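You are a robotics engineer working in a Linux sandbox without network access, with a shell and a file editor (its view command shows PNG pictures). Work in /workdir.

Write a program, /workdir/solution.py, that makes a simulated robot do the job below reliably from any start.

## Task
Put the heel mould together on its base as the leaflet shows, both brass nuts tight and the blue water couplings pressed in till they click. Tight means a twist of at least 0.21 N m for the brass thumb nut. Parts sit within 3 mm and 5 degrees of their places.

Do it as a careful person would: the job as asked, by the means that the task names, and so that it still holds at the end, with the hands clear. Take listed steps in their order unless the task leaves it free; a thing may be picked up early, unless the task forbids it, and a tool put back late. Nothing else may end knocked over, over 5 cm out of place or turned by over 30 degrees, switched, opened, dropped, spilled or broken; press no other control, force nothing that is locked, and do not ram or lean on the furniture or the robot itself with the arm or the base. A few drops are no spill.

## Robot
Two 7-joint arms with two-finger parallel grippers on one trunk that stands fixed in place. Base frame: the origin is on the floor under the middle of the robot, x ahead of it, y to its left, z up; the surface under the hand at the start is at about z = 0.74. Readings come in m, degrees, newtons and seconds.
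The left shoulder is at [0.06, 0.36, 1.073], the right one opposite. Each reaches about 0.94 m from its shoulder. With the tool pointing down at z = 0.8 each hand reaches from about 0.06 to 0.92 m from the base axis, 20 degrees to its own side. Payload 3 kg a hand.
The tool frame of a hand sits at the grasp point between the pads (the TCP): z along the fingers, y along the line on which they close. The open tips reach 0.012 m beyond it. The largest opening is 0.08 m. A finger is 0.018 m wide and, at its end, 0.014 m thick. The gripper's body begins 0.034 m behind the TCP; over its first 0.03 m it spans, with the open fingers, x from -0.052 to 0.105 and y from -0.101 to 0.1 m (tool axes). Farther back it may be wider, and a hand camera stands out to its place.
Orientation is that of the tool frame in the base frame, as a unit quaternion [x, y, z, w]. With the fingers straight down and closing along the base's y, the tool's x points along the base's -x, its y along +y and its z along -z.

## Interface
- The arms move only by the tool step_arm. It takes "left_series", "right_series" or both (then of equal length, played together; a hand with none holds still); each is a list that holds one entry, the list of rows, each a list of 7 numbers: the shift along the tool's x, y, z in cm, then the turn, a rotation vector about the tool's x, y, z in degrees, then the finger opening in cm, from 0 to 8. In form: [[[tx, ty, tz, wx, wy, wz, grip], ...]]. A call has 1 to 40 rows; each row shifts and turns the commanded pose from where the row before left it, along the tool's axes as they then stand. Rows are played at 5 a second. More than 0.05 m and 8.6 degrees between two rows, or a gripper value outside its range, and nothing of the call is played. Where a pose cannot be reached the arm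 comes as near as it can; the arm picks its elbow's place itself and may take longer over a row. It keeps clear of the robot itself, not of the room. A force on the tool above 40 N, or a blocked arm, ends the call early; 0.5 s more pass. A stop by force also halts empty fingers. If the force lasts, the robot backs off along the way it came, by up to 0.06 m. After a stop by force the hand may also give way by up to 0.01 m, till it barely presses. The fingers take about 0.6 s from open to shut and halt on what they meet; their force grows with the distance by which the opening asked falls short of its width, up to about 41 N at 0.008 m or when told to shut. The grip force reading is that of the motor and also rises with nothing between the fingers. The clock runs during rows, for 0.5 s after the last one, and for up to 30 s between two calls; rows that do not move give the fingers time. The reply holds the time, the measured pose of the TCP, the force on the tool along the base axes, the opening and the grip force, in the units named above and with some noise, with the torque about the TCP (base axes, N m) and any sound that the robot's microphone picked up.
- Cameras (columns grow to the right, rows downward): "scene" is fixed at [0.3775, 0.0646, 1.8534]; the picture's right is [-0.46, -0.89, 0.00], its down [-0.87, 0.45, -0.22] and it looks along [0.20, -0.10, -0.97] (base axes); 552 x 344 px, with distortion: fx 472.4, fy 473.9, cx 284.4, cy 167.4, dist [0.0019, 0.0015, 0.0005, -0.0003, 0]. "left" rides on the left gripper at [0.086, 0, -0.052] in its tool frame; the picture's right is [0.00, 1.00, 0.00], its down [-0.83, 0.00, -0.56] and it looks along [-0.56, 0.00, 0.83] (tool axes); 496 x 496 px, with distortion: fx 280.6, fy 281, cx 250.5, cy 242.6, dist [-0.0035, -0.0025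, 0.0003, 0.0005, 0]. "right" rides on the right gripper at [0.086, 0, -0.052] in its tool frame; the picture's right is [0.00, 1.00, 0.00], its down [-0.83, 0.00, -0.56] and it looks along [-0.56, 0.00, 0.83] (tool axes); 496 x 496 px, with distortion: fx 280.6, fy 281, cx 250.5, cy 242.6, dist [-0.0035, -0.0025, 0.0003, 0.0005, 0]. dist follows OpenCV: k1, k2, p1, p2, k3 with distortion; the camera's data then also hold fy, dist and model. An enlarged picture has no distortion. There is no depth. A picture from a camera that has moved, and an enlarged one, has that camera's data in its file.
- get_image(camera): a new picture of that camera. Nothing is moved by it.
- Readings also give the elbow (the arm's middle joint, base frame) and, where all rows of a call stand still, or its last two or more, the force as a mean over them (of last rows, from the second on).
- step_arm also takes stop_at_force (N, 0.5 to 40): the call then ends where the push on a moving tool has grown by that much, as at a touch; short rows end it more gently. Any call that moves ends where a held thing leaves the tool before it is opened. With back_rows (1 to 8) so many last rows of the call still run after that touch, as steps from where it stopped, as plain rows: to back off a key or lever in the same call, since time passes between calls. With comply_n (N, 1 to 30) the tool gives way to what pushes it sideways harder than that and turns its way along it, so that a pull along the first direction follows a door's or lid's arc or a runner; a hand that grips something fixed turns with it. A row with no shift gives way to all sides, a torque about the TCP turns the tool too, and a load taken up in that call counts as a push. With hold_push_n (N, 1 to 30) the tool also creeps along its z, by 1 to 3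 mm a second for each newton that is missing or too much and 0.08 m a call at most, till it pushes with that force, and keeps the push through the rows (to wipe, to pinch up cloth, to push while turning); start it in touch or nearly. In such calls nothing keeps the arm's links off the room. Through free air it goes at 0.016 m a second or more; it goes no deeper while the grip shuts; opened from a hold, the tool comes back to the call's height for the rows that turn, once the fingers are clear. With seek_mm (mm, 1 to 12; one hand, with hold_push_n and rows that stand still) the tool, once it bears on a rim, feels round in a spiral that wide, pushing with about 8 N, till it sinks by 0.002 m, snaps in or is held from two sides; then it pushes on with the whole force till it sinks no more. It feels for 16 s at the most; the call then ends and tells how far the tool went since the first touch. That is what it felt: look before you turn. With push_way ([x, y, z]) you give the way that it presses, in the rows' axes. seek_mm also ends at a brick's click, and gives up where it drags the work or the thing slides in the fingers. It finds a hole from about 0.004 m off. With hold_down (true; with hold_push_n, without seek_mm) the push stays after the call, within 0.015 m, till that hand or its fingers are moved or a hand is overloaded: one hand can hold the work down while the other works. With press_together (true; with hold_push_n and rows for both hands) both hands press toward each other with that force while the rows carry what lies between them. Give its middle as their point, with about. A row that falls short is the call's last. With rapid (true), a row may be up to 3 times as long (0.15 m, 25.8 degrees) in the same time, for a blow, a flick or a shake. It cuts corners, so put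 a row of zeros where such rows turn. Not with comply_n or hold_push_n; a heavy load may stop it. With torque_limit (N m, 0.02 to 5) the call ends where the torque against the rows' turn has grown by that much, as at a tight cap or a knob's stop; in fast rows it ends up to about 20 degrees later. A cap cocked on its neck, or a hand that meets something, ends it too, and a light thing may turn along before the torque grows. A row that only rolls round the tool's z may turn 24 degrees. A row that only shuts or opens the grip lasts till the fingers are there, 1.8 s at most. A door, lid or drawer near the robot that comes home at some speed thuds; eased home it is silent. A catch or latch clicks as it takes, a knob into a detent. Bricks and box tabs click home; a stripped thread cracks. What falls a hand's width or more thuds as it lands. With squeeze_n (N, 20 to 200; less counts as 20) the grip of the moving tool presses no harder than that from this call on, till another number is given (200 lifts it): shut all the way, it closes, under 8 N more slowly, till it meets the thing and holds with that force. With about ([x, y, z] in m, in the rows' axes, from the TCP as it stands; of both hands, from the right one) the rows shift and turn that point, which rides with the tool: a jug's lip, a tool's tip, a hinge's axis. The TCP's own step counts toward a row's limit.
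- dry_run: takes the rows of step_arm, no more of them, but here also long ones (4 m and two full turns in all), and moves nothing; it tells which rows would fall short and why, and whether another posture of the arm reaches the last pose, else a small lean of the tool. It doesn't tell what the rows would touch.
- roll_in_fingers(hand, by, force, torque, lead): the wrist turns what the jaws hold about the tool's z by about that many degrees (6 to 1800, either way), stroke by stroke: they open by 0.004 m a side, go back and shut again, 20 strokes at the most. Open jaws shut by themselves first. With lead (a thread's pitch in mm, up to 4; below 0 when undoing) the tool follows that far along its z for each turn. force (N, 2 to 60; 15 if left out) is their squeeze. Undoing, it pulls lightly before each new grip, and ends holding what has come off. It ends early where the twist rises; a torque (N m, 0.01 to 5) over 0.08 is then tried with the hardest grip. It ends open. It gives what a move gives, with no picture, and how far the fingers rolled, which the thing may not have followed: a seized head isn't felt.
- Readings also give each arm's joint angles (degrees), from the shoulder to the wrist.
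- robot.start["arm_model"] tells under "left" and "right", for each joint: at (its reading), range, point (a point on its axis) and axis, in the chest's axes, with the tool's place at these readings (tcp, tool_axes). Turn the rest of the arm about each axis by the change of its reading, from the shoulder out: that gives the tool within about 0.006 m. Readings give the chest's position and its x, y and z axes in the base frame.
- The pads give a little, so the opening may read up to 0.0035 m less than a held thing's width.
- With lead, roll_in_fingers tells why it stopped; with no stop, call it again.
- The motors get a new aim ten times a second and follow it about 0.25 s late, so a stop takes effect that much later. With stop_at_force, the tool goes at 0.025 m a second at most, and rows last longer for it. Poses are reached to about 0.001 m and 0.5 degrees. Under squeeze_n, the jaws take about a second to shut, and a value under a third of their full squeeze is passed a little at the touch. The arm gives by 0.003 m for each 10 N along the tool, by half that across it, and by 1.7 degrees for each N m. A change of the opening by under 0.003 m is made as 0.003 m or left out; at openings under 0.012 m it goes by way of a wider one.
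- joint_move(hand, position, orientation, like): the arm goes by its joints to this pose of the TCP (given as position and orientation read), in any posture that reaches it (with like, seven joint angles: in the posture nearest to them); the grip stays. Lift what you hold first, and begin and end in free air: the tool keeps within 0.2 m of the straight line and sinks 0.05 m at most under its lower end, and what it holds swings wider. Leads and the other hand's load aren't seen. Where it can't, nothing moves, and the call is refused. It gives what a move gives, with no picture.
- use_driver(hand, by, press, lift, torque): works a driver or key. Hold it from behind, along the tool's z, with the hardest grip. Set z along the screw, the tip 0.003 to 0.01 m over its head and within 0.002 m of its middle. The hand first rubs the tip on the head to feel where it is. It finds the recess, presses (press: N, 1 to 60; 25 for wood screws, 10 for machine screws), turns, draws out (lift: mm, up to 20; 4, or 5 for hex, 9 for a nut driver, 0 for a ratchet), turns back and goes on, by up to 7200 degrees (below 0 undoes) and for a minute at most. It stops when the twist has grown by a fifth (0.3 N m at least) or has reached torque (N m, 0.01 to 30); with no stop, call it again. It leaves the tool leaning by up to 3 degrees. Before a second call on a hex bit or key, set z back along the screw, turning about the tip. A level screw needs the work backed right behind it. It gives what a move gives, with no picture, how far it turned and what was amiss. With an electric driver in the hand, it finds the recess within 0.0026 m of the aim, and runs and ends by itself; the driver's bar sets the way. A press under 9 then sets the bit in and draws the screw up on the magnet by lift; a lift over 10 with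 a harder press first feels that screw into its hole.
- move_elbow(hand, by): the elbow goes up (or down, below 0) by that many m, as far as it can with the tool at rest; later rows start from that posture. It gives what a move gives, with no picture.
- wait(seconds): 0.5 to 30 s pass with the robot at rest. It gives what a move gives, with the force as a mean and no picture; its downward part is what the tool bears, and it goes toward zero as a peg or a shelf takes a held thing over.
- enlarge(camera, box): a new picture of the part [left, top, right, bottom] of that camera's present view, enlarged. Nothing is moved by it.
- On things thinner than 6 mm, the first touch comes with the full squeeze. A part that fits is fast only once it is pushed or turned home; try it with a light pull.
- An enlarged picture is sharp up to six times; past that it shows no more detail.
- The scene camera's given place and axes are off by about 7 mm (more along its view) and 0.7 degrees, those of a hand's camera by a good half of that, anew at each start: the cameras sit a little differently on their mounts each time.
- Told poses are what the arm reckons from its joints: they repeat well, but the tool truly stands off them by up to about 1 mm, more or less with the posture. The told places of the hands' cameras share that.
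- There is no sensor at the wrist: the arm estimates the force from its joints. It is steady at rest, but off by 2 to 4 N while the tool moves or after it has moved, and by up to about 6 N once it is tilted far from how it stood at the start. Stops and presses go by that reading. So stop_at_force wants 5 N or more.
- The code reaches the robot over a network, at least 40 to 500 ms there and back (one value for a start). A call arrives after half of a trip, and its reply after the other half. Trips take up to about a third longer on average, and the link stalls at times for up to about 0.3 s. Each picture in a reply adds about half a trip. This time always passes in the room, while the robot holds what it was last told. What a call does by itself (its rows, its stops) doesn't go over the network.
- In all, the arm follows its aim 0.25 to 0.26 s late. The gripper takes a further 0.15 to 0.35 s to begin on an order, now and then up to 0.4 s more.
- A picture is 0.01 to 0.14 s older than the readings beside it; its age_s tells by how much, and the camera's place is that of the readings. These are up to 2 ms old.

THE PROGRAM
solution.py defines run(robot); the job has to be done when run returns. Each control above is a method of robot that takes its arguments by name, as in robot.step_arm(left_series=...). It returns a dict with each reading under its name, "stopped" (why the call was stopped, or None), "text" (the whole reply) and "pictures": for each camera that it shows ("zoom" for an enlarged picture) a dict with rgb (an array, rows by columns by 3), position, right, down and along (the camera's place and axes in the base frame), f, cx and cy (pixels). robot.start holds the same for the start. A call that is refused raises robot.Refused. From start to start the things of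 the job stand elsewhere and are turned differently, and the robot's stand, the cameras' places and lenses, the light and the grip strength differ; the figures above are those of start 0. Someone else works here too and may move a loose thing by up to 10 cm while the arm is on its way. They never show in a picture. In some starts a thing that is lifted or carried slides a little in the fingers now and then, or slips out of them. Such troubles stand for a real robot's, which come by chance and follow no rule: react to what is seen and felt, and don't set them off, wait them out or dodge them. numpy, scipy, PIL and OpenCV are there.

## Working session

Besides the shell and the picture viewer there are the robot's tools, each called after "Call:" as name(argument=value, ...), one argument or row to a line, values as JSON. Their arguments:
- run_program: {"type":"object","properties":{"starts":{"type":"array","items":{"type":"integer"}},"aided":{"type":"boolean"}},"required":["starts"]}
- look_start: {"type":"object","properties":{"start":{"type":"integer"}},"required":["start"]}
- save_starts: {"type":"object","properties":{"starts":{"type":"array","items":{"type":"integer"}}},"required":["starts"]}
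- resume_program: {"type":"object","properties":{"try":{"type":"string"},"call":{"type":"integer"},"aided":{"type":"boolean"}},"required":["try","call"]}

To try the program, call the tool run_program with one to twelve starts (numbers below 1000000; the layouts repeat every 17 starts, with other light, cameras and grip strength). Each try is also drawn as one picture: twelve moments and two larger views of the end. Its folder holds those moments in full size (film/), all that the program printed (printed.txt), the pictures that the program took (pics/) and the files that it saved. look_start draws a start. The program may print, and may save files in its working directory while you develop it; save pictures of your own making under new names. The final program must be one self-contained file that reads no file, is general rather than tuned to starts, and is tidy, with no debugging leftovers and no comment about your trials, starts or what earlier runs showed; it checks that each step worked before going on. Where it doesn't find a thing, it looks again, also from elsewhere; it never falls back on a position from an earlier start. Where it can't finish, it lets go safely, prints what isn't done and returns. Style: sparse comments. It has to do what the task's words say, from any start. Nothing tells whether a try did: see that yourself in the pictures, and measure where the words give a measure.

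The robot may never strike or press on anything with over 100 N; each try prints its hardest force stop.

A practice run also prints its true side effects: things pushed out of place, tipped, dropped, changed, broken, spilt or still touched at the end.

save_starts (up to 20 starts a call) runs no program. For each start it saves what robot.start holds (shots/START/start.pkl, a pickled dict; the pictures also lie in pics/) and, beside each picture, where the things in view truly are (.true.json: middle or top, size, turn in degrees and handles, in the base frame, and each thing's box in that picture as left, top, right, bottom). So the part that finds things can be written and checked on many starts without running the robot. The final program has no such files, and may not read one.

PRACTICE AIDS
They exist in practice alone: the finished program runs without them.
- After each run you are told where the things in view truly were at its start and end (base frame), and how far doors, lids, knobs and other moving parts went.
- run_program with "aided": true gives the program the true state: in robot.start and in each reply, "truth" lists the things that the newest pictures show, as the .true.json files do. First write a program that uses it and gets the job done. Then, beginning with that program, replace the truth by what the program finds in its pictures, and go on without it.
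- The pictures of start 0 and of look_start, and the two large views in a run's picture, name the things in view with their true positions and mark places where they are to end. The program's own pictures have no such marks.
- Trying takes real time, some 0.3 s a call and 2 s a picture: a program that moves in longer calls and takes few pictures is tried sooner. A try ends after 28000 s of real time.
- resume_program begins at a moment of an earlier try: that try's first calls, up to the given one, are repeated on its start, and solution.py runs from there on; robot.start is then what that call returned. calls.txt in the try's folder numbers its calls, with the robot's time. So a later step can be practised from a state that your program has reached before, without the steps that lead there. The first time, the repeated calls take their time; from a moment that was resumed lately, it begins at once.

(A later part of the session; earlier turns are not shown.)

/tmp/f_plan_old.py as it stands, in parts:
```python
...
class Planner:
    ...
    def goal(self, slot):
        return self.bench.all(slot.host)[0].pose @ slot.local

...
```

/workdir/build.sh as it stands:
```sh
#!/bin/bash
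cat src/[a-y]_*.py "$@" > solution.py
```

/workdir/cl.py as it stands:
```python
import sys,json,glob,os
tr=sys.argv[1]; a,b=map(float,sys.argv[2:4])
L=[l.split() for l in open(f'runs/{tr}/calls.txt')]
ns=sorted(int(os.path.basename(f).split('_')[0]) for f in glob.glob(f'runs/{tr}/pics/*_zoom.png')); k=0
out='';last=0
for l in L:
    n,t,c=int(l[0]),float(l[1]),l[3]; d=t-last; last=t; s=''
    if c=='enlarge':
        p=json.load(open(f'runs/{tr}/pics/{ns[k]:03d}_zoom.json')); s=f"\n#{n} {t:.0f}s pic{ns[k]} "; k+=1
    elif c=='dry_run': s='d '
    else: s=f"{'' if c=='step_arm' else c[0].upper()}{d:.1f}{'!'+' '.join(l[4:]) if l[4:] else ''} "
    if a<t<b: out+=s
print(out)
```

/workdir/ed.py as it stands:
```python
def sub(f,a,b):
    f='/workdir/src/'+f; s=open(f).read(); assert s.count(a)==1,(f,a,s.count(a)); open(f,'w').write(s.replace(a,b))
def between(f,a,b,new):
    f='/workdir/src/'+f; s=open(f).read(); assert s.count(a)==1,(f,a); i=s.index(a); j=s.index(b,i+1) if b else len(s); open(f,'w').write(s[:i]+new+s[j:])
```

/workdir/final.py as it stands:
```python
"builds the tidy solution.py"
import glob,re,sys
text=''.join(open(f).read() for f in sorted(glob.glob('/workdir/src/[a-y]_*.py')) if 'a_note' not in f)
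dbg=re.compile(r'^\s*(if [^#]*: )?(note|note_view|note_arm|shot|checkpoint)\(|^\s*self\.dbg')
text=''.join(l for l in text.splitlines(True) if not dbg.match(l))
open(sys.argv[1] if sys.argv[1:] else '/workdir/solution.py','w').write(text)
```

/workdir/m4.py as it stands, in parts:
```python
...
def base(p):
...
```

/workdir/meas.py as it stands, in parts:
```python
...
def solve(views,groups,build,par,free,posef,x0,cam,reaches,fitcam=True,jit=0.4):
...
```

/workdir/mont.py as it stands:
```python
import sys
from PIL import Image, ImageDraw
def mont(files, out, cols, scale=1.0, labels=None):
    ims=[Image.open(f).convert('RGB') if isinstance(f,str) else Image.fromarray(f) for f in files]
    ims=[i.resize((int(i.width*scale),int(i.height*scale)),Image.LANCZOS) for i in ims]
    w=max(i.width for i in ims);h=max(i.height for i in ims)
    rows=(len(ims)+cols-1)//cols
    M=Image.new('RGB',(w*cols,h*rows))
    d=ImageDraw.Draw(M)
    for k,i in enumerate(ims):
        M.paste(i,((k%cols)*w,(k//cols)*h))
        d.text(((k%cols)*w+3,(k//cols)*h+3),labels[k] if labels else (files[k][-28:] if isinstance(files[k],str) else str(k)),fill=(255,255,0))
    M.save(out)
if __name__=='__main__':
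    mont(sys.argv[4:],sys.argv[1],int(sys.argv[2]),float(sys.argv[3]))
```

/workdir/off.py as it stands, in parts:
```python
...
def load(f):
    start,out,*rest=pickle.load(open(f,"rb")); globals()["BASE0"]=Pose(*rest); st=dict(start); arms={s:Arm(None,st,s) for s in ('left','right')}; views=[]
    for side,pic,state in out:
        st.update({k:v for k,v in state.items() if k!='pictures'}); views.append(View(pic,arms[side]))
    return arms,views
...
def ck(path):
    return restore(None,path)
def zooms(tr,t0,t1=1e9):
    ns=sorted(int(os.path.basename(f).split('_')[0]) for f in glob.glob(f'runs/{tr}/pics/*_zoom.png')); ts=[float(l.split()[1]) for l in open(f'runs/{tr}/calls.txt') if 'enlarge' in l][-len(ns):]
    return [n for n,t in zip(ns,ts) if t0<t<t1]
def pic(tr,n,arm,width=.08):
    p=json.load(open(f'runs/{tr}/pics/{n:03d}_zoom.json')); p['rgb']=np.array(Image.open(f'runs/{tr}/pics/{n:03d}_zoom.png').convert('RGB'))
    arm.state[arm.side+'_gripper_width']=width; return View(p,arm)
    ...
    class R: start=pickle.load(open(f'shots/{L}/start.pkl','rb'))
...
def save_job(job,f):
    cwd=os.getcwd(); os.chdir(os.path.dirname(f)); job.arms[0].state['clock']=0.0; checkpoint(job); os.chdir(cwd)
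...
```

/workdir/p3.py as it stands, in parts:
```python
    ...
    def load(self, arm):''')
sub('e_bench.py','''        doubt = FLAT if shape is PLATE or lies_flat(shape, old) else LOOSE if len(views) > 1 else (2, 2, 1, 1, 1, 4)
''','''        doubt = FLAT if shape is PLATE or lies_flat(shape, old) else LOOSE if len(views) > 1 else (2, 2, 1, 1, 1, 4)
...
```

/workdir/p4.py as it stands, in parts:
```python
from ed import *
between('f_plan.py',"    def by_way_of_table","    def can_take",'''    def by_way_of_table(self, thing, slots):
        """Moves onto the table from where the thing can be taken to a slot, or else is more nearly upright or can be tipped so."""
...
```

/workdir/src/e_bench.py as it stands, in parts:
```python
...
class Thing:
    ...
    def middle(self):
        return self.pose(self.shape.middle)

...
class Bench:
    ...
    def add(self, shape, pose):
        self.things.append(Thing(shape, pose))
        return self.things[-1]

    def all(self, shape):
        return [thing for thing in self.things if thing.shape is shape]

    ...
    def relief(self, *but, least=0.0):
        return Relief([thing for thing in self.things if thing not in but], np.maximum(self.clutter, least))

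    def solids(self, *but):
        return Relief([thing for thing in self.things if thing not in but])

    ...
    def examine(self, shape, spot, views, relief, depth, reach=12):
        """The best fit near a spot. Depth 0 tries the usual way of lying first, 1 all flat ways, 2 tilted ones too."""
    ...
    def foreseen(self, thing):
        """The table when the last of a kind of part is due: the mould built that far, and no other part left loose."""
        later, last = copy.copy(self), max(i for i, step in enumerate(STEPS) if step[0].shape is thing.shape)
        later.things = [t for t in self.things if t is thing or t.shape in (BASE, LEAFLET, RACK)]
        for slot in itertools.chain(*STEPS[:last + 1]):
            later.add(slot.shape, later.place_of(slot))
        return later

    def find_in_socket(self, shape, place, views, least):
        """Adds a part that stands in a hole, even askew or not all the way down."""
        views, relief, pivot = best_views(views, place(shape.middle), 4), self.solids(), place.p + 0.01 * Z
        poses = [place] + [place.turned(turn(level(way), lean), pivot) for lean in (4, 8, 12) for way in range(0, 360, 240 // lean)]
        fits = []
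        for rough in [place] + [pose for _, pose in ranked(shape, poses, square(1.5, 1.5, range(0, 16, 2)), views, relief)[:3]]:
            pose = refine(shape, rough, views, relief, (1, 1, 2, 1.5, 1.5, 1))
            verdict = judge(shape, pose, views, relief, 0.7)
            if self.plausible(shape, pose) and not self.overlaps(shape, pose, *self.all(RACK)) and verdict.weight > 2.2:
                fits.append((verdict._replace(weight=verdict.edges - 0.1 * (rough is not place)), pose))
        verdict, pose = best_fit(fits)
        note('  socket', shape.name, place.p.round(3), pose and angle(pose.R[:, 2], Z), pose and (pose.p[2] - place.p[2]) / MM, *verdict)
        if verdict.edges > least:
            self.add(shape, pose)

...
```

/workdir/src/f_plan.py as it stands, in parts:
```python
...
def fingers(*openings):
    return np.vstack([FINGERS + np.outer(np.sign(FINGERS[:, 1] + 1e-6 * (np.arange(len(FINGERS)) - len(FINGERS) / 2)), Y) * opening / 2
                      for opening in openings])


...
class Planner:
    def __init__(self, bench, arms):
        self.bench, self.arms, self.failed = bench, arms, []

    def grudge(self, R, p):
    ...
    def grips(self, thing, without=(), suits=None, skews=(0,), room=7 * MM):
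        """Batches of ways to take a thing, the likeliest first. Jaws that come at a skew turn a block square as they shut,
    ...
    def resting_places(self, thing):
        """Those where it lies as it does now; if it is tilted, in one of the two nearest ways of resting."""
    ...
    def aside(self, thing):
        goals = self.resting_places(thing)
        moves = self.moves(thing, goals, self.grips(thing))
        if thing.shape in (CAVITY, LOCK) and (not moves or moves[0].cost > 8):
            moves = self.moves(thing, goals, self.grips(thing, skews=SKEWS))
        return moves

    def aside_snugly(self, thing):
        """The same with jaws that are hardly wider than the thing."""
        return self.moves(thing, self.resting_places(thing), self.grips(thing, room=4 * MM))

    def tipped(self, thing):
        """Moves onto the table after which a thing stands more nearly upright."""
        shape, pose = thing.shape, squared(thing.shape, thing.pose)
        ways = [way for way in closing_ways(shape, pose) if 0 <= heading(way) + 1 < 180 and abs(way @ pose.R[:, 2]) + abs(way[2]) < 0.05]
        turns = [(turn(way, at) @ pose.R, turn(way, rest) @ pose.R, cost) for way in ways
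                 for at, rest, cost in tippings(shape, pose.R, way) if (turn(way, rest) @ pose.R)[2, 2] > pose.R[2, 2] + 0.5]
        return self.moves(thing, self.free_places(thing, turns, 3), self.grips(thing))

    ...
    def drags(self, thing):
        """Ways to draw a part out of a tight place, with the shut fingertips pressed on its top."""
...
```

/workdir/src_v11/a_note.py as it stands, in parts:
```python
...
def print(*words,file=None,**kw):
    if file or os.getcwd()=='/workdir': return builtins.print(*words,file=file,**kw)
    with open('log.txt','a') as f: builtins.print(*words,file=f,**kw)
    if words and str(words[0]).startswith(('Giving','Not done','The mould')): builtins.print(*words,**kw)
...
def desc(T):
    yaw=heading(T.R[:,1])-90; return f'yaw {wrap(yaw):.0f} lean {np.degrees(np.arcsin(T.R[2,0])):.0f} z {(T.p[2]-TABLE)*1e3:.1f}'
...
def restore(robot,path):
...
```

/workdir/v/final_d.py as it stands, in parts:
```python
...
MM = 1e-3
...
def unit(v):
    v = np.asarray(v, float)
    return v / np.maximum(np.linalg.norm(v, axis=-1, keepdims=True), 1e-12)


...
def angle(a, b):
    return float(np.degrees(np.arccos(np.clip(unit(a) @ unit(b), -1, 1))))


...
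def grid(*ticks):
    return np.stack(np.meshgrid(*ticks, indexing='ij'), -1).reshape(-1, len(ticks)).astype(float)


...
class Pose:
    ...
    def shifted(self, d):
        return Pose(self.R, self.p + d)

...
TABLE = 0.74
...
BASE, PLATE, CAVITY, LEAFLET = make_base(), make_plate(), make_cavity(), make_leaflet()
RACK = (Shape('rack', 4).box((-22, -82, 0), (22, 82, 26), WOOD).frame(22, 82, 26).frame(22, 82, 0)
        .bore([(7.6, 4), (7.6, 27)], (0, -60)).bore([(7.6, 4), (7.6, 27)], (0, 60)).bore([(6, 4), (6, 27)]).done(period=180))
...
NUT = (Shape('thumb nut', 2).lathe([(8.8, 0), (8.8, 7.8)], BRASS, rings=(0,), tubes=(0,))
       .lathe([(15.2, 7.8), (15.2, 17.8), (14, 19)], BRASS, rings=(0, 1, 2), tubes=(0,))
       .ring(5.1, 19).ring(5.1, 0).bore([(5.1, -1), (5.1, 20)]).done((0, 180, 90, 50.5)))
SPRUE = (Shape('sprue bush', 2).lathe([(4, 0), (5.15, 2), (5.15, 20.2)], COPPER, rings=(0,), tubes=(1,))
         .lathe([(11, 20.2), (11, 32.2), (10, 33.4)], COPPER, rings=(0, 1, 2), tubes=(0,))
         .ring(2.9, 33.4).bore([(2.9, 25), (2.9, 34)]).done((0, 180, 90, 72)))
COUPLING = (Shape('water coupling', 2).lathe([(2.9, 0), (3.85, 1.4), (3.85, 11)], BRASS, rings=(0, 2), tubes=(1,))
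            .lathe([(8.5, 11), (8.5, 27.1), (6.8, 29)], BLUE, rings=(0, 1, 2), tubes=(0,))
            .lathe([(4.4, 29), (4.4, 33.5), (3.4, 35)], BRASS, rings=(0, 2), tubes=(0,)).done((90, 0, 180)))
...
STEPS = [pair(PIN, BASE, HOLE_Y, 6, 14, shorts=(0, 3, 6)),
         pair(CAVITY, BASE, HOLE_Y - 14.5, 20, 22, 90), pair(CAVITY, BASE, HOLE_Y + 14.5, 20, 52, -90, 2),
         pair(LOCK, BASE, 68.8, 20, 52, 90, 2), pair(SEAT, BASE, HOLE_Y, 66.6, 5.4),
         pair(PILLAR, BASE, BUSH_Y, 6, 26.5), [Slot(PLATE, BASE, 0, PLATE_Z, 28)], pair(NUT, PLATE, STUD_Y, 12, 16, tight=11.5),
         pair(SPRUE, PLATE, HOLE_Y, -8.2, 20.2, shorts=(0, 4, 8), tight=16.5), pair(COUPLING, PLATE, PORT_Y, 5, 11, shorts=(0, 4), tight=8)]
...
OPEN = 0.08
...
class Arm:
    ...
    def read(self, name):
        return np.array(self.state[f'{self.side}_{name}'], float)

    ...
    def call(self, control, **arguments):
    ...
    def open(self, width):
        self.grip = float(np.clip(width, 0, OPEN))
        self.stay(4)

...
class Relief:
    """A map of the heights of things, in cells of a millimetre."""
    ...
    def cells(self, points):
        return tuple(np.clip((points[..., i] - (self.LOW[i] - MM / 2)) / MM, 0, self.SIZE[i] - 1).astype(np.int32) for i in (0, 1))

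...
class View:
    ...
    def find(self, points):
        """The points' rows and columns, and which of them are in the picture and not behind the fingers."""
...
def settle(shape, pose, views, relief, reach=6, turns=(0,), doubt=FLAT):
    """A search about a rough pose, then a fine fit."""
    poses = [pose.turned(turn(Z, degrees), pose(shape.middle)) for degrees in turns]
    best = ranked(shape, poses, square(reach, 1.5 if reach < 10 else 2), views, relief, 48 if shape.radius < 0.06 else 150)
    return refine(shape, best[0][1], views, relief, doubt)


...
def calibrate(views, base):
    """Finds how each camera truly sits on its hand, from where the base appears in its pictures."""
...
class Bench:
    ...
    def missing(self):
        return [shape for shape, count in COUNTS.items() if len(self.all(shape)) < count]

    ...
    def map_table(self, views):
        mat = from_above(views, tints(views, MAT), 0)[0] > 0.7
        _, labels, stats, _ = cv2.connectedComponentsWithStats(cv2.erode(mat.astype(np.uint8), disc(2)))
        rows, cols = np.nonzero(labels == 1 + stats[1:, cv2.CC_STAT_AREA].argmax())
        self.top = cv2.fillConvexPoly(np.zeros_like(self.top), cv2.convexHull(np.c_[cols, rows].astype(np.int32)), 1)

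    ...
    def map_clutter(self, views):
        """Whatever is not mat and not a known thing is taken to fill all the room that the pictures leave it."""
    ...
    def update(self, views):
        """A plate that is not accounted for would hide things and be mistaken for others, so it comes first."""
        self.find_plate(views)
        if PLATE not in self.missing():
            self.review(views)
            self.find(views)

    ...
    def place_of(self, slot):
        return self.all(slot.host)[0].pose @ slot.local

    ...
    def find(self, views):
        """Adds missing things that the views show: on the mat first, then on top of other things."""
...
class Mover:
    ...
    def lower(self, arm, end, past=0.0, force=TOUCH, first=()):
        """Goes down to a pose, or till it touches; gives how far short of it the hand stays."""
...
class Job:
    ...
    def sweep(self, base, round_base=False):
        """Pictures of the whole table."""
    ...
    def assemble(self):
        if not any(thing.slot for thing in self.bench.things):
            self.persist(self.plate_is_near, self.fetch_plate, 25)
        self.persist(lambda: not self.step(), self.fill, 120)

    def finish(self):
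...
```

View /workdir/v/a.png

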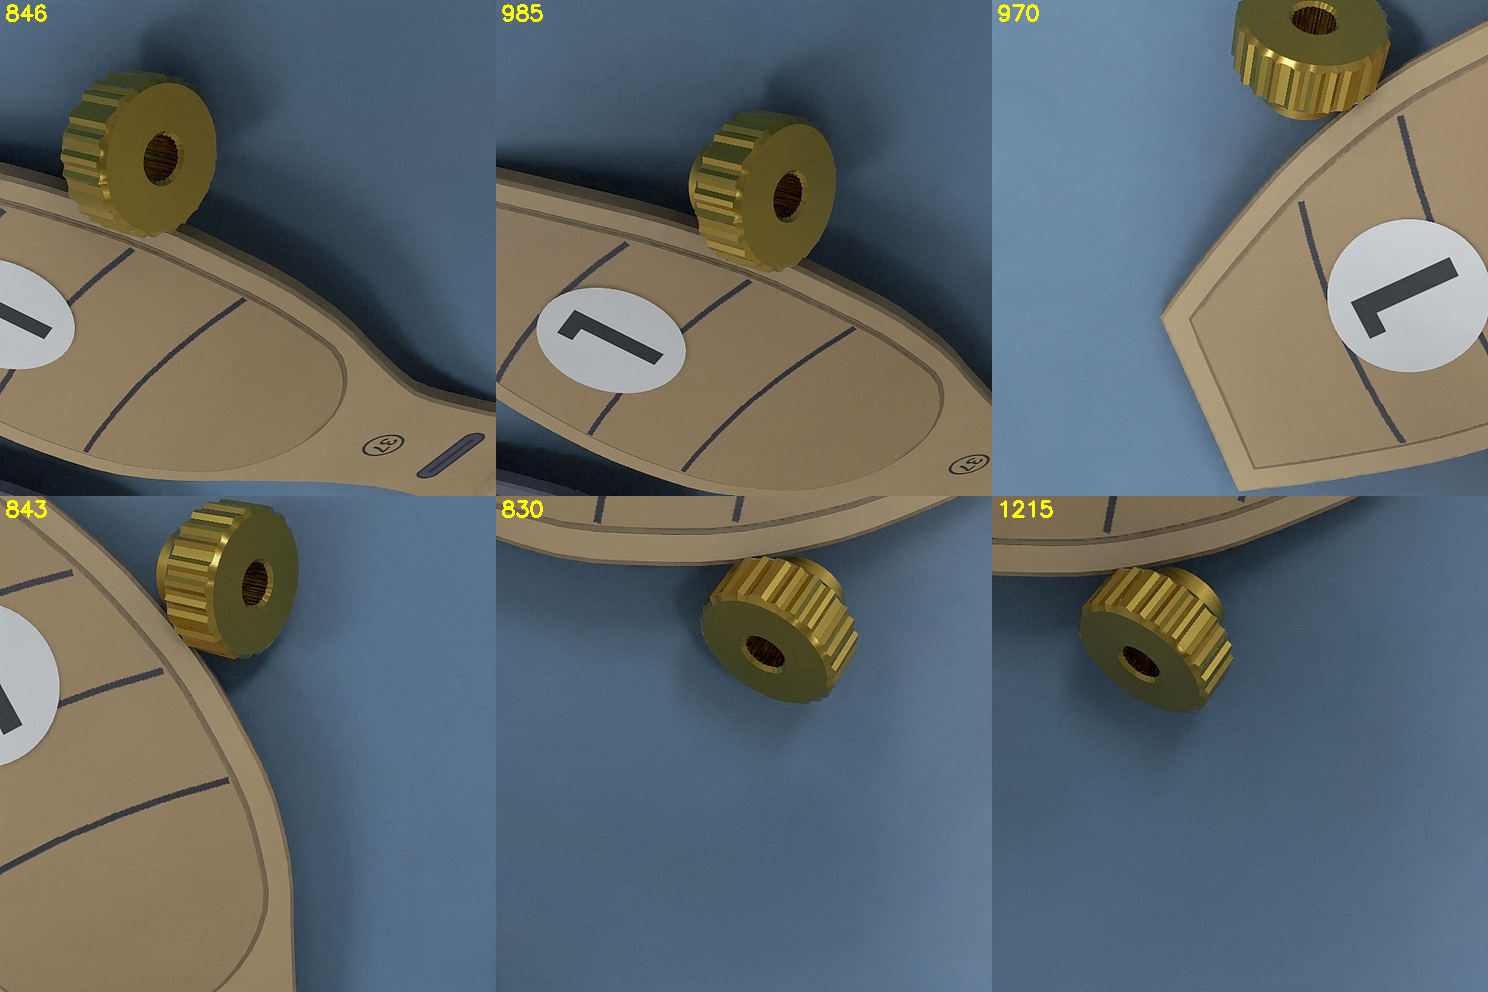

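```bash
cd /workdir && cp -r src src_v12 && grep -n "class Relief" -A42 src/*.py | cut -d- -f3- | cut -c1-150 && cat > /tmp/e.py <<'E'
from ed import *
sub('e_bench.py','''    def find_in_socket(''','''    def flattened(self, thing, height):
        """The table with unknown things taken to be that low (mm) beside a part, for pictures overrate their height."""
        lower, (x, y) = copy.copy(self), np.indices(Relief.SIZE) * MM + np.reshape(Relief.LOW - thing.middle[:2], (2, 1, 1))
        beyond = np.clip(np.hypot(x, y) - thing.shape.radius - 0.025, 0, None)
        lower.clutter = np.minimum(self.clutter, (thing.height + height) * MM + beyond).astype(np.float32)
        return lower

    def find_in_socket(''')
sub('f_plan.py','''    def __init__(self, bench, arms):
        self.bench, self.arms, self.failed = bench, arms, []
''','''    def __init__(self, bench, arms, failed=()):
        self.bench, self.arms, self.failed = bench, arms, list(failed)
''')
between('f_plan.py','    def aside_snugly(','    def tipped(','''    def aside_snugly(self, thing):
        """The same with jaws that are hardly wider than the thing, or else feeling their way down beside something unknown."""
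        goals = self.resting_places(thing)
        moves = self.moves(thing, goals, self.grips(thing, room=4 * MM))
        for height in (20, 15, 12, 9, 6):
            moves = moves or self.moves(thing, goals, Planner(self.bench.flattened(thing, height), self.arms, self.failed).grips(thing))
        return moves

''')
E
PYTHONPATH=. python3 /tmp/e.py
cat > t45.py <<'E'
exec(open('off.py').read())
job=ck('025_start40/ck_0.0.pkl'); W=job.bench; tr='065_start125'; A=job.arms[1]; A.mount=Pose()
n=W.all(NUT)[0]; W.things=W.foreseen(n).things; W.things.remove(n)
for t in W.things:
    if t.shape not in (BASE,LEAFLET,RACK): t.slot=STEPS[0][0]
views=[pic(tr,k,A) for k in (843,846,849)]
v,pose=W.examine(NUT,np.array([.604,-.377]),views,W.solids(),1); print(v,pose(NUT.middle),pose.R[:,2],angle(pose.R[:,2],Z))
n=W.add(NUT,pose); P=job.planner; pickle.dump((pose.R,pose.p),open('tmp.pkl','wb'))
c=W.relief(n); print((c.map[c.cells(n.middle+grid(range(-30,31,10),range(-60,21,10),[0])*MM)]/MM).round().reshape(7,-1))
print('aside',len(P.aside(n)),'drags',len(P.drags(n)),'snug',len(P.moves(n,P.resting_places(n),P.grips(n,room=4*MM))))
for h in (20,15,12,9,6):
    m=P.moves(n,P.resting_places(n),Planner(W.flattened(n,h),job.arms).grips(n))
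    print(h,m and (round(m[0].cost,1),m[0].arm.side,desc(m[0].grasp),m[0].opening,angle(m[0].goal.settled.R[:,2],Z),((m[0].grasp(fingers(m[0].opening))[:,2].min()-TABLE)/MM).round(1)))
t=time.time(); m=P.aside_snugly(n); print(len(m),time.time()-t)
# height of the sole's rim, by triangulating the middle of its white label
rays=[]
for k in (846,985,970):
    p=json.load(open(f'runs/{tr}/pics/{k}_zoom.json')); im=np.array(Image.open(f'runs/{tr}/pics/{k}_zoom.png').convert('RGB')).astype(int)
    m=((im.min(2)>110)&(np.ptp(im,axis=2)<30)).astype(np.uint8); cs=max(cv2.findContours(m,0,1)[0],key=len)[:,0]; cs=cs[(cs>2).all(1)&(cs<493).all(1)]
    cs=cv2.convexHull(cs)[:,0]; u=np.array(cv2.fitEllipse(cs)[0]); d=unit(np.array([p['right'],p['down'],p['along']]).T@np.r_[(u-[p['cx'],p['cy']])/p['f'],1]); rays.append((np.array(p['position']),d))
M=sum(np.eye(3)-np.outer(d,d) for o,d in rays); print('label',np.linalg.solve(M,sum((np.eye(3)-np.outer(d,d))@o for o,d in rays)))
E
python3 t45.py
```

```text
src/d_sight.py:7:class Relief:
    """A map of the heights of things, in cells of a millimetre."""
    LOW, SIZE = (0.1, -0.75), (1050, 1500)

    def __init__(self, things=(), clutter=None):
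        self.map = np.zeros(self.SIZE, np.float32)
        pieces = [thing.pose(piece) for thing in things for piece in thing.shape.pieces]
        for piece in sorted(pieces, key=lambda p: p[:, 2].max()):
            cells = ((piece[:, :2] - self.LOW) / MM * 8)[:, ::-1].astype(np.int32)
            cv2.fillConvexPoly(self.map, cv2.convexHull(cells), float(piece[:, 2].max() - TABLE), shift=3)
        if clutter is not None:
            self.map = np.maximum(self.map, clutter)
        self.maps = {0: self.map}

    def cells(self, points):
        return tuple(np.clip((points[..., i] - (self.LOW[i] - MM / 2)) / MM, 0, self.SIZE[i] - 1).astype(np.int32) for i in (0, 1))

    def grown(self, margin):
        if margin not in self.maps:
            self.maps[margin] = cv2.dilate(self.map, disc(margin) if margin < 8 else np.ones((2 * margin + 1,) * 2, np.uint8))
        return self.maps[margin]

    def gap(self, points, margin=0):
        """How high the points are over whatever lies within the margin (mm) of them."""
        return points[..., 2] - TABLE - self.grown(margin)[self.cells(points)]


Relief.BARE = Relief()


def disc(r):
    return (np.hypot(*np.mgrid[-r:r + 1, -r:r + 1]) <= r + 0.3).astype(np.uint8)


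def shades(rgb):
    """Brightness, redness and blueness, as logarithms."""
    r, g, b = cv2.split(np.log(rgb.astype(np.float32) + 6))
    return g, r - g, b - g


def colour_cast(rgb):
    """How a camera tints its pictures, judged by the mat."""
    _, warm, cold = shades(rgb)
Verdict(edges=np.float64(0.5669318285684446), colours=np.float64(0.8541212448282065), weight=np.float64(5.070736850770338)) [ 0.60187337 -0.3758925   0.75280158] [0.4586095  0.62064522 0.63598493] 50.50692641774771
[[85. 85. 85. 85. 85. 85.  0.  0.  0.]
 [85. 85. 85. 85. 85. 85.  0.  0.  0.]
 [85. 85. 85. 85. 85. 85.  0.  0.  0.]
 [85. 85. 85. 85. 85. 85.  0.  0.  0.]
 [85. 85. 85. 85. 85. 85.  0.  0.  0.]
 [85. 85. 85. 85. 85. 85. 85.  0.  0.]
 [85. 85. 85. 85. 85. 85.  0.  0.  0.]]
aside 0 drags 0 snug 0
20 []
15 (np.float64(2.3), 'right', 'yaw 44 lean 0 z 25.7', np.float64(0.037399999992994586), 50.50000000003753, np.float64(7.6))
12 (np.float64(1.6), 'right', 'yaw 44 lean 0 z 22.8', np.float64(0.037399999992994586), 50.50000000003753, np.float64(4.7))
9 (np.float64(1.6), 'right', 'yaw 44 lean 0 z 22.8', np.float64(0.037399999992994586), 50.50000000003753, np.float64(4.7))
6 (np.float64(1.6), 'right', 'yaw 44 lean 0 z 22.8', np.float64(0.037399999992994586), 50.50000000003753, np.float64(4.7))
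68 0.778205156326294
label [ 0.59772344 -0.43017605  0.75285851]
```

```bash
cd /workdir; python3 cl.py 065_start125 1290 1400 | tail -22; cat > t46.py <<'E'
exec(open('off.py').read())
tr='065_start125'; job=ck('025_start40/ck_0.0.pkl'); W=job.bench; A={a.side:a for a in job.arms}
st=pickle.load(open('shots/125/start.pkl','rb')) if os.path.exists('shots/125') else None
for i,n in enumerate(zooms(tr,0,125)):
    p=json.load(open(f'runs/{tr}/pics/{n:03d}_zoom.json')); print((i,n,*np.round(p['position'][:2],2).tolist()),end=' ')
E
python3 t46.py
```

```text
R37.8 R13.0 1.9 1.1 2.0 
#602 1341s pic656 d 3.5 
#605 1345s pic659 d 1.9 2.8 1.9 1.9 2.4 d 1.3 1.0 d 3.3 
#617 1363s pic672 d 5.3 
#620 1369s pic675 d 5.4 
#623 1375s pic678 d 7.5 
#626 1383s pic681 d 8.3 
#629 1392s pic684 d 3.3 
#632 1399s pic687 d 
(0, 6, 0.42, -0.0) (1, 7, 0.42, -0.0) (2, 11, 0.36, 0.11) (3, 12, 0.36, 0.11) (4, 15, 0.38, 0.32) (5, 16, 0.38, 0.32) (6, 20, 0.55, 0.32) (7, 21, 0.55, 0.32) (8, 25, 0.66, 0.31) (9, 26, 0.66, 0.31) (10, 29, 0.72, 0.31) (11, 30, 0.72, 0.31) (12, 34, 0.65, 0.11) (13, 35, 0.65, 0.11) (14, 38, 0.54, 0.11) (15, 39, 0.54, 0.11) (16, 43, 0.62, -0.06) (17, 44, 0.62, -0.06) (18, 48, 0.66, 0.17) (19, 49, 0.66, 0.17) (20, 53, 0.76, 0.06) (21, 54, 0.76, 0.06) (22, 60, 0.36, -0.09) (23, 61, 0.36, -0.09) (24, 65, 0.38, -0.3) (25, 66, 0.38, -0.3) (26, 70, 0.55, -0.3) (27, 71, 0.55, -0.3) (28, 74, 0.66, -0.29) (29, 75, 0.66, -0.29) (30, 79, 0.72, -0.29) (31, 80, 0.72, -0.29) (32, 84, 0.65, -0.09) (33, 85, 0.65, -0.09) (34, 88, 0.54, -0.09) (35, 89, 0.54, -0.09) (36, 93, 0.62, 0.07) (37, 94, 0.62, 0.07) (38, 98, 0.66, -0.15) (39, 99, 0.66, -0.15) (40, 104, 0.76, -0.05) (41, 105, 0.76, -0.05) 
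```

Call:
save_starts(
  starts=[125],
)

```text
shots/125: start.pkl, pics/000_scene.true.json, pics/000_right.true.json, pics/000_left.true.json
```

```bash
cd /workdir && cat > t46.py <<'E'
exec(open('off.py').read())
tr='065_start125'
class R: start=pickle.load(open('shots/125/start.pkl','rb'))
job=Job(R); W=job.bench; ns=zooms(tr,0,125)[2:42]
views=[pic(tr,n,job.arms[i>=20]) for i,n in enumerate(ns)]
_n=note
def note(*a): pass
W.map_table(views); W.base=W.add(BASE,calibrate(views,Pose(p=(.685,.005,TABLE))))
W.add(LEAFLET,settle(LEAFLET,W.base.pose.shifted(0.193*X),views,W.solids(),30,(-3,0,3))); W.find(views); W.map_clutter(views)
print(W.base.pose.p,[s.name for s in W.missing()],[(t.shape.name,t.middle.round(3)[:2].tolist()) for t in W.things if t.shape in (NUT,SPRUE,COUPLING)])
lead=W.all(NUT)
W.things=[t for t in W.things if t.shape in (BASE,LEAFLET,RACK,SPRUE,COUPLING)]
for slot in [s for step in STEPS[:7] for s in step]+[STEPS[7][1]]:
    t=W.add(slot.shape,W.place_of(slot)); t.slot,t.done,t.fast=slot,True,True
print(t.middle); W.leads=[np.array([.6,-.33,.8])]
os.makedirs('runs/k125',exist_ok=True); save_job(job,'runs/k125/x')
E
python3 t46.py; cat > e17.py <<'E'

def run(robot):
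    job = restore(robot, 'k125/ck_0.0.pkl')
    job.arms[0].call('wait', seconds=0.5)
    for a in job.arms:
        a.aim = a.pose
        a.open(OPEN)
    try:
        job.bench.update(job.sweep(job.bench.base.pose))
        job.assemble()
    except (Trouble, Halt) as trouble:
        print('Giving up:', trouble)
    job.finish()
E
./build.sh e17.py; sed -n 610,617p runs/065_start125/calls.txt
```

```text
[0.68492546 0.00492884 0.74      ] [] [('thumb nut', [0.544, -0.305]), ('thumb nut', [0.459, 0.059]), ('sprue bush', [0.6, -0.065]), ('water coupling', [0.625, -0.119]), ('water coupling', [0.474, 0.193]), ('sprue bush', [0.801, 0.239])]
[ 0.68504811 -0.1230711   0.8451    ]
610 1354.1 s step_arm
611 1356.5 s step_arm
612 1356.7 s dry_run
613 1358.0 s step_arm
614 1359.0 s step_arm
615 1359.2 s dry_run
616 1362.5 s step_arm
617 1362.8 s enlarge
```

Call:
resume_program(
  try="065_start125",
  call=616,
  aided=true,
)

```text
start 125: the program ran to its end; ended at 2063 s after 284 calls; force stops 0; side effects: none; picture: runs/067_start125/film.png
truly, at the start (base frame, m): mould cover plate middle [0.8, -0.053, 0.748], turned -91.0 degrees; core pin middle [0.575, 0.019, 0.758], turned -110.0 degrees; cavity block middle [0.524, -0.078, 0.766], turned -81.0 degrees; cavity block middle [0.606, 0.18, 0.766], turned -57.0 degrees; brass locking block middle [0.483, 0.133, 0.761], turned 115.0 degrees; seat core middle [0.486, 0.258, 0.748], turned -97.0 degrees; guide pillar middle [0.875, 0.269, 0.792], turned -89.0 degrees; copper sprue bush middle [0.801, 0.24, 0.762], turned -103.0 degrees; core pin middle [0.512, -0.032, 0.758], turned 4.0 degrees; cavity block middle [0.61, -0.278, 0.766], turned -99.0 degrees; cavity block middle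 [0.724, -0.178, 0.766], turned 105.0 degrees; brass locking block middle [0.74, -0.003, 0.761], turned 175.0 degrees; seat core middle [0.614, -0.192, 0.748], turned 121.0 degrees; guide pillar middle [0.815, -0.291, 0.792], turned -101.0 degrees; copper sprue bush middle [0.6, -0.065, 0.756], turned 31.0 degrees; brass thumb nut middle [0.459, 0.059, 0.749], turned -43.0 degrees
truly, at the end (base frame, m): mould cover plate middle [0.686, 0.005, 0.831], turned -90.0 degrees; core pin middle [0.685, 0.038, 0.764], turned -110.0 degrees; cavity block middle [0.685, 0.052, 0.786], turned 90.0 degrees; cavity block middle [0.685, 0.023, 0.786], turned -90.0 degrees; brass locking block middle [0.685, 0.073, 0.781], turned 90.0 degrees; seat core middle [0.685, 0.037, 0.815], turned -3.0 degrees; guide pillar middle [0.685, 0.101, 0.794], turned -88.0 degrees; copper sprue bush middle [0.686, 0.037, 0.832], turned 116.0 degrees; core pin middle [0.685, -0.027, 0.764], turned -147.0 degrees; cavity block middle [0.685, -0.041, 0.786], turned -90.0 degrees; cavity block middle [0.685, -0.012, 0.786], turned 90.0 degrees; brass locking block middle [0.685, -0.063, 0.781], turned 90.0 degrees; seat core middle [0.685, -0.027, 0.815], turned 15.0 degrees; guide pillar middle [0.685, -0.091, 0.794], turned 120.0 degrees; copper sprue bush middle [0.686, -0.027, 0.832], turned 91.0 degrees; brass thumb nut middle [0.685, -0.123, 0.845], turned 134.0 degrees
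The mould is assembled.
```

```bash
cd /workdir; grep -vE "^  (no|large|socket|review|push|roll|elbow|host|eased)|^CK" runs/067_start125/log.txt | cut -c1-190 | head -60
```

```text
gone rack [0.815 0.268 0.753]
gone water coupling [ 0.625 -0.119  0.749]
gone sprue bush [0.801 0.239 0.762]
found rack
found thumb nut [ 0.6043 -0.3771  0.7529] 50 0.66 0.98 8.22 0.14 0
found water coupling [ 0.3977 -0.3063  0.7485] 89 0.77 0.94 8.51 0.0 0
found sprue bush [0.8044 0.176  0.7566] 179 0.78 0.92 6.69 0.01 1
== thumb nut [ 0.604 -0.377  0.753] to [ 0.443 -0.     0.747] right 2.25 yaw 39 lean 0 z 25.7 > yaw -6 lean -0 z 25.7 clock 1434.5
  s001  confirm 0.78 0.99 10.56 0.3 1.97
  lower [0.1 0.6 0.4] [ 0.  -0.2  1.1] None 
  shut 29.2 30.4 29.3
  s002  in hand 0.8 2 [ 0.1 -0.7  0.3] [ 0.1  0.7 -0.1]
  lower [1.1 0.7 0.6] [0.8 0.4 2.7] None 
  s003  confirm 0.79 0.98 10.53 2.54 2.15
== thumb nut [0.452 0.002 0.753] to thumb nut at +128 mm left 2.55 yaw 7 lean 50 z 17.2 > yaw -43 lean -1 z 111.3 clock 1486.4
  s004  confirm 0.81 0.93 10.38 0.13 1.37
  lower [ 0.1  0.9 -0. ] [ 0.8 -2.2  2.3] None 
  shut 28.8 30.39 29.2
  s005  in hand 0.82 1 [-0.4 -0.1  0.5] [0.  0.9 0. ]
  s006  host 0.78 [ 0.1  0.  -0. ]
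  lower [ 0.4 -0.2 -0.1] [0.8 0.5 2. ] None 
  lower [-0.3  0.1 -0.6] [ 0.7 -0.8  3.2] None 
  s007  seated [0.88 0.84 0.8 ] [ 0.2  0.  -0.2] True
== sprue bush [ 0.6   -0.065  0.757] to sprue bush at -32 mm right 0.54 yaw 0 lean 0 z 33.5 > yaw 60 lean 0 z 108.9 clock 1703.3
  s008  confirm 0.94 0.82 10.08 0.29 0.0
  lower [ 0.4  0.1 -0.4] [0.3 0.7 0.4] None 
  shut 20.9 22.0 29.0
  s009  in hand 0.88 1 [ 0.1 -0.5  0.5] [-0.1 -0.2 -0. ]
  s010  host 0.9 [ 0.9 -0.7 -0.4]
  lower [ 0.2  0.  -0.1] [-1.1  1.1 -1.1] None 
  lower [ 0.5  0.6 13.2] [-0.3  0.5  0.4] stopped in row 11 (right hand): the force on the tool changed by as much as was asked; the commanded pose now lies on the row's line, as far along a
  s011  seated [0.89 0.83 0.81] [ 1.  -0.2 -0. ] True
== pull sprue bush [0.804 0.176 0.757] left 0 yaw -30 lean 0 z 45.3 [-14. -32.  -3.]
  s012  confirm 0.9 0.91 8.38 0.34 0.01
  lower [-0.1  0.1 -0.1] [ 1.4 -0.9  2.6] None 
  pulled [1.1 1.1 2.8] [2.1 2.1 4.7] None
found sprue bush [0.7917 0.1451 0.7563] 179 0.79 0.85 6.95 0.0 1
found sprue bush [0.7917 0.1451 0.7563] 179 0.79 0.85 6.95 0.0 1
  verify sprue bush [0.792 0.145 0.756] 0.9 0.86 8.91 0.21 0.02
== sprue bush [0.792 0.145 0.756] to [0.463 0.007 0.765] left 10.19 yaw -15 lean -15 z 15.9 > yaw 30 lean 47 z 17.4 clock 1829.6
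  s013  confirm 0.92 0.91 9.71 0.83 0.01
  lower [-0.8  0.3 -0.3] [ 0.8 -1.4  3.4] None 
  shut 20.7 21.92 29.3
  s014  in hand 0.88 1 [0.  0.1 1.6] [-0.  0.  0.]
  lower [-0.2  0.6  0.5] [-0.4 -0.6 10.1] None 
  s015  confirm 0.89 0.95 10.16 11.8 1.88
== sprue bush [0.459 0.007 0.751] to sprue bush at +32 mm left 5.59 yaw -148 lean 30 z 16.3 > yaw -120 lean -60 z 112.4 clock 1872.6
  s016  confirm 0.91 0.94 10.53 0.12 0.11
  lower [0.1 0.5 0.4] [1.7 0.4 3.5] None 
  shut 20.7 21.92 29.6
  s017  in hand 0.91 1 [-0.3 -0.   0.6] [ 0. -0. -0.]
  s018  host 0.78 [ 0.6 -0.4 -0.7]
  lower [-0.3  0.1 -0.2] [ 0.  -2.8  2.7] None 
  lower [ 0.4  0.2 -0.8] [-0.4 -2.2  2.5] None 
  s019  seated [0.9  0.86 0.81] [ 0.7 -0.5 -0.9] True
== water coupling [0.474 0.193 0.748] to water coupling at +64 mm left 3.99 yaw 17 lean 35 z 16.3 > yaw -120 lean -55 z 116.7 clock 1920.1
  s020  confirm 0.87 0.97 9.86 0.18 0.11
  lower [0.7 0.1 0.2] [ 1.3 -1.   2.3] None 
  shut 15.9 17.0 29.1
  s021  in hand 0.9 1 [ 0.1  0.2 -0.6] [ 0.  -0.1 -0. ]
```

```bash
cd /workdir && python3 final.py && cp solution.py v/final_e.py && python3 unused.py solution.py; awk 'length>140' solution.py; grep -nE "note\(|shot\(|checkpoint|pickle|dbg|restore" solution.py; diff v/final_d.py solution.py; python3 sim.py 025_start40 | tail -1 | cut -c1-60
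```

```text
unused def run
unused local scan total
1206a1207,1213
>     def flattened(self, thing, height):
>         """The table with unknown things taken to be that low (mm) beside a part, for pictures overrate their height."""
>         lower, (x, y) = copy.copy(self), np.indices(Relief.SIZE) * MM + np.reshape(Relief.LOW - thing.middle[:2], (2, 1, 1))
>         beyond = np.clip(np.hypot(x, y) - thing.shape.radius - 0.025, 0, None)
>         lower.clutter = np.minimum(self.clutter, (thing.height + height) * MM + beyond).astype(np.float32)
>         return lower
> 
1391,1392c1398,1399
<     def __init__(self, bench, arms):
<         self.bench, self.arms, self.failed = bench, arms, []
---
>     def __init__(self, bench, arms, failed=()):
>         self.bench, self.arms, self.failed = bench, arms, list(failed)
1497,1498c1504,1509
<         """The same with jaws that are hardly wider than the thing."""
<         return self.moves(thing, self.resting_places(thing), self.grips(thing, room=4 * MM))
---
>         """The same with jaws that are hardly wider than the thing, or else feeling their way down beside something unknown."""
>         goals = self.resting_places(thing)
>         moves = self.moves(thing, goals, self.grips(thing, room=4 * MM))
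>         for height in (20, 15, 12, 9, 6):
>             moves = moves or self.moves(thing, goals, Planner(self.bench.flattened(thing, height), self.arms, self.failed).grips(thing))
>         return moves
OK 21 17s plate [ 0.801 -0.054] 0 > ([0.4, -0.12], 0) r 7.6 
```

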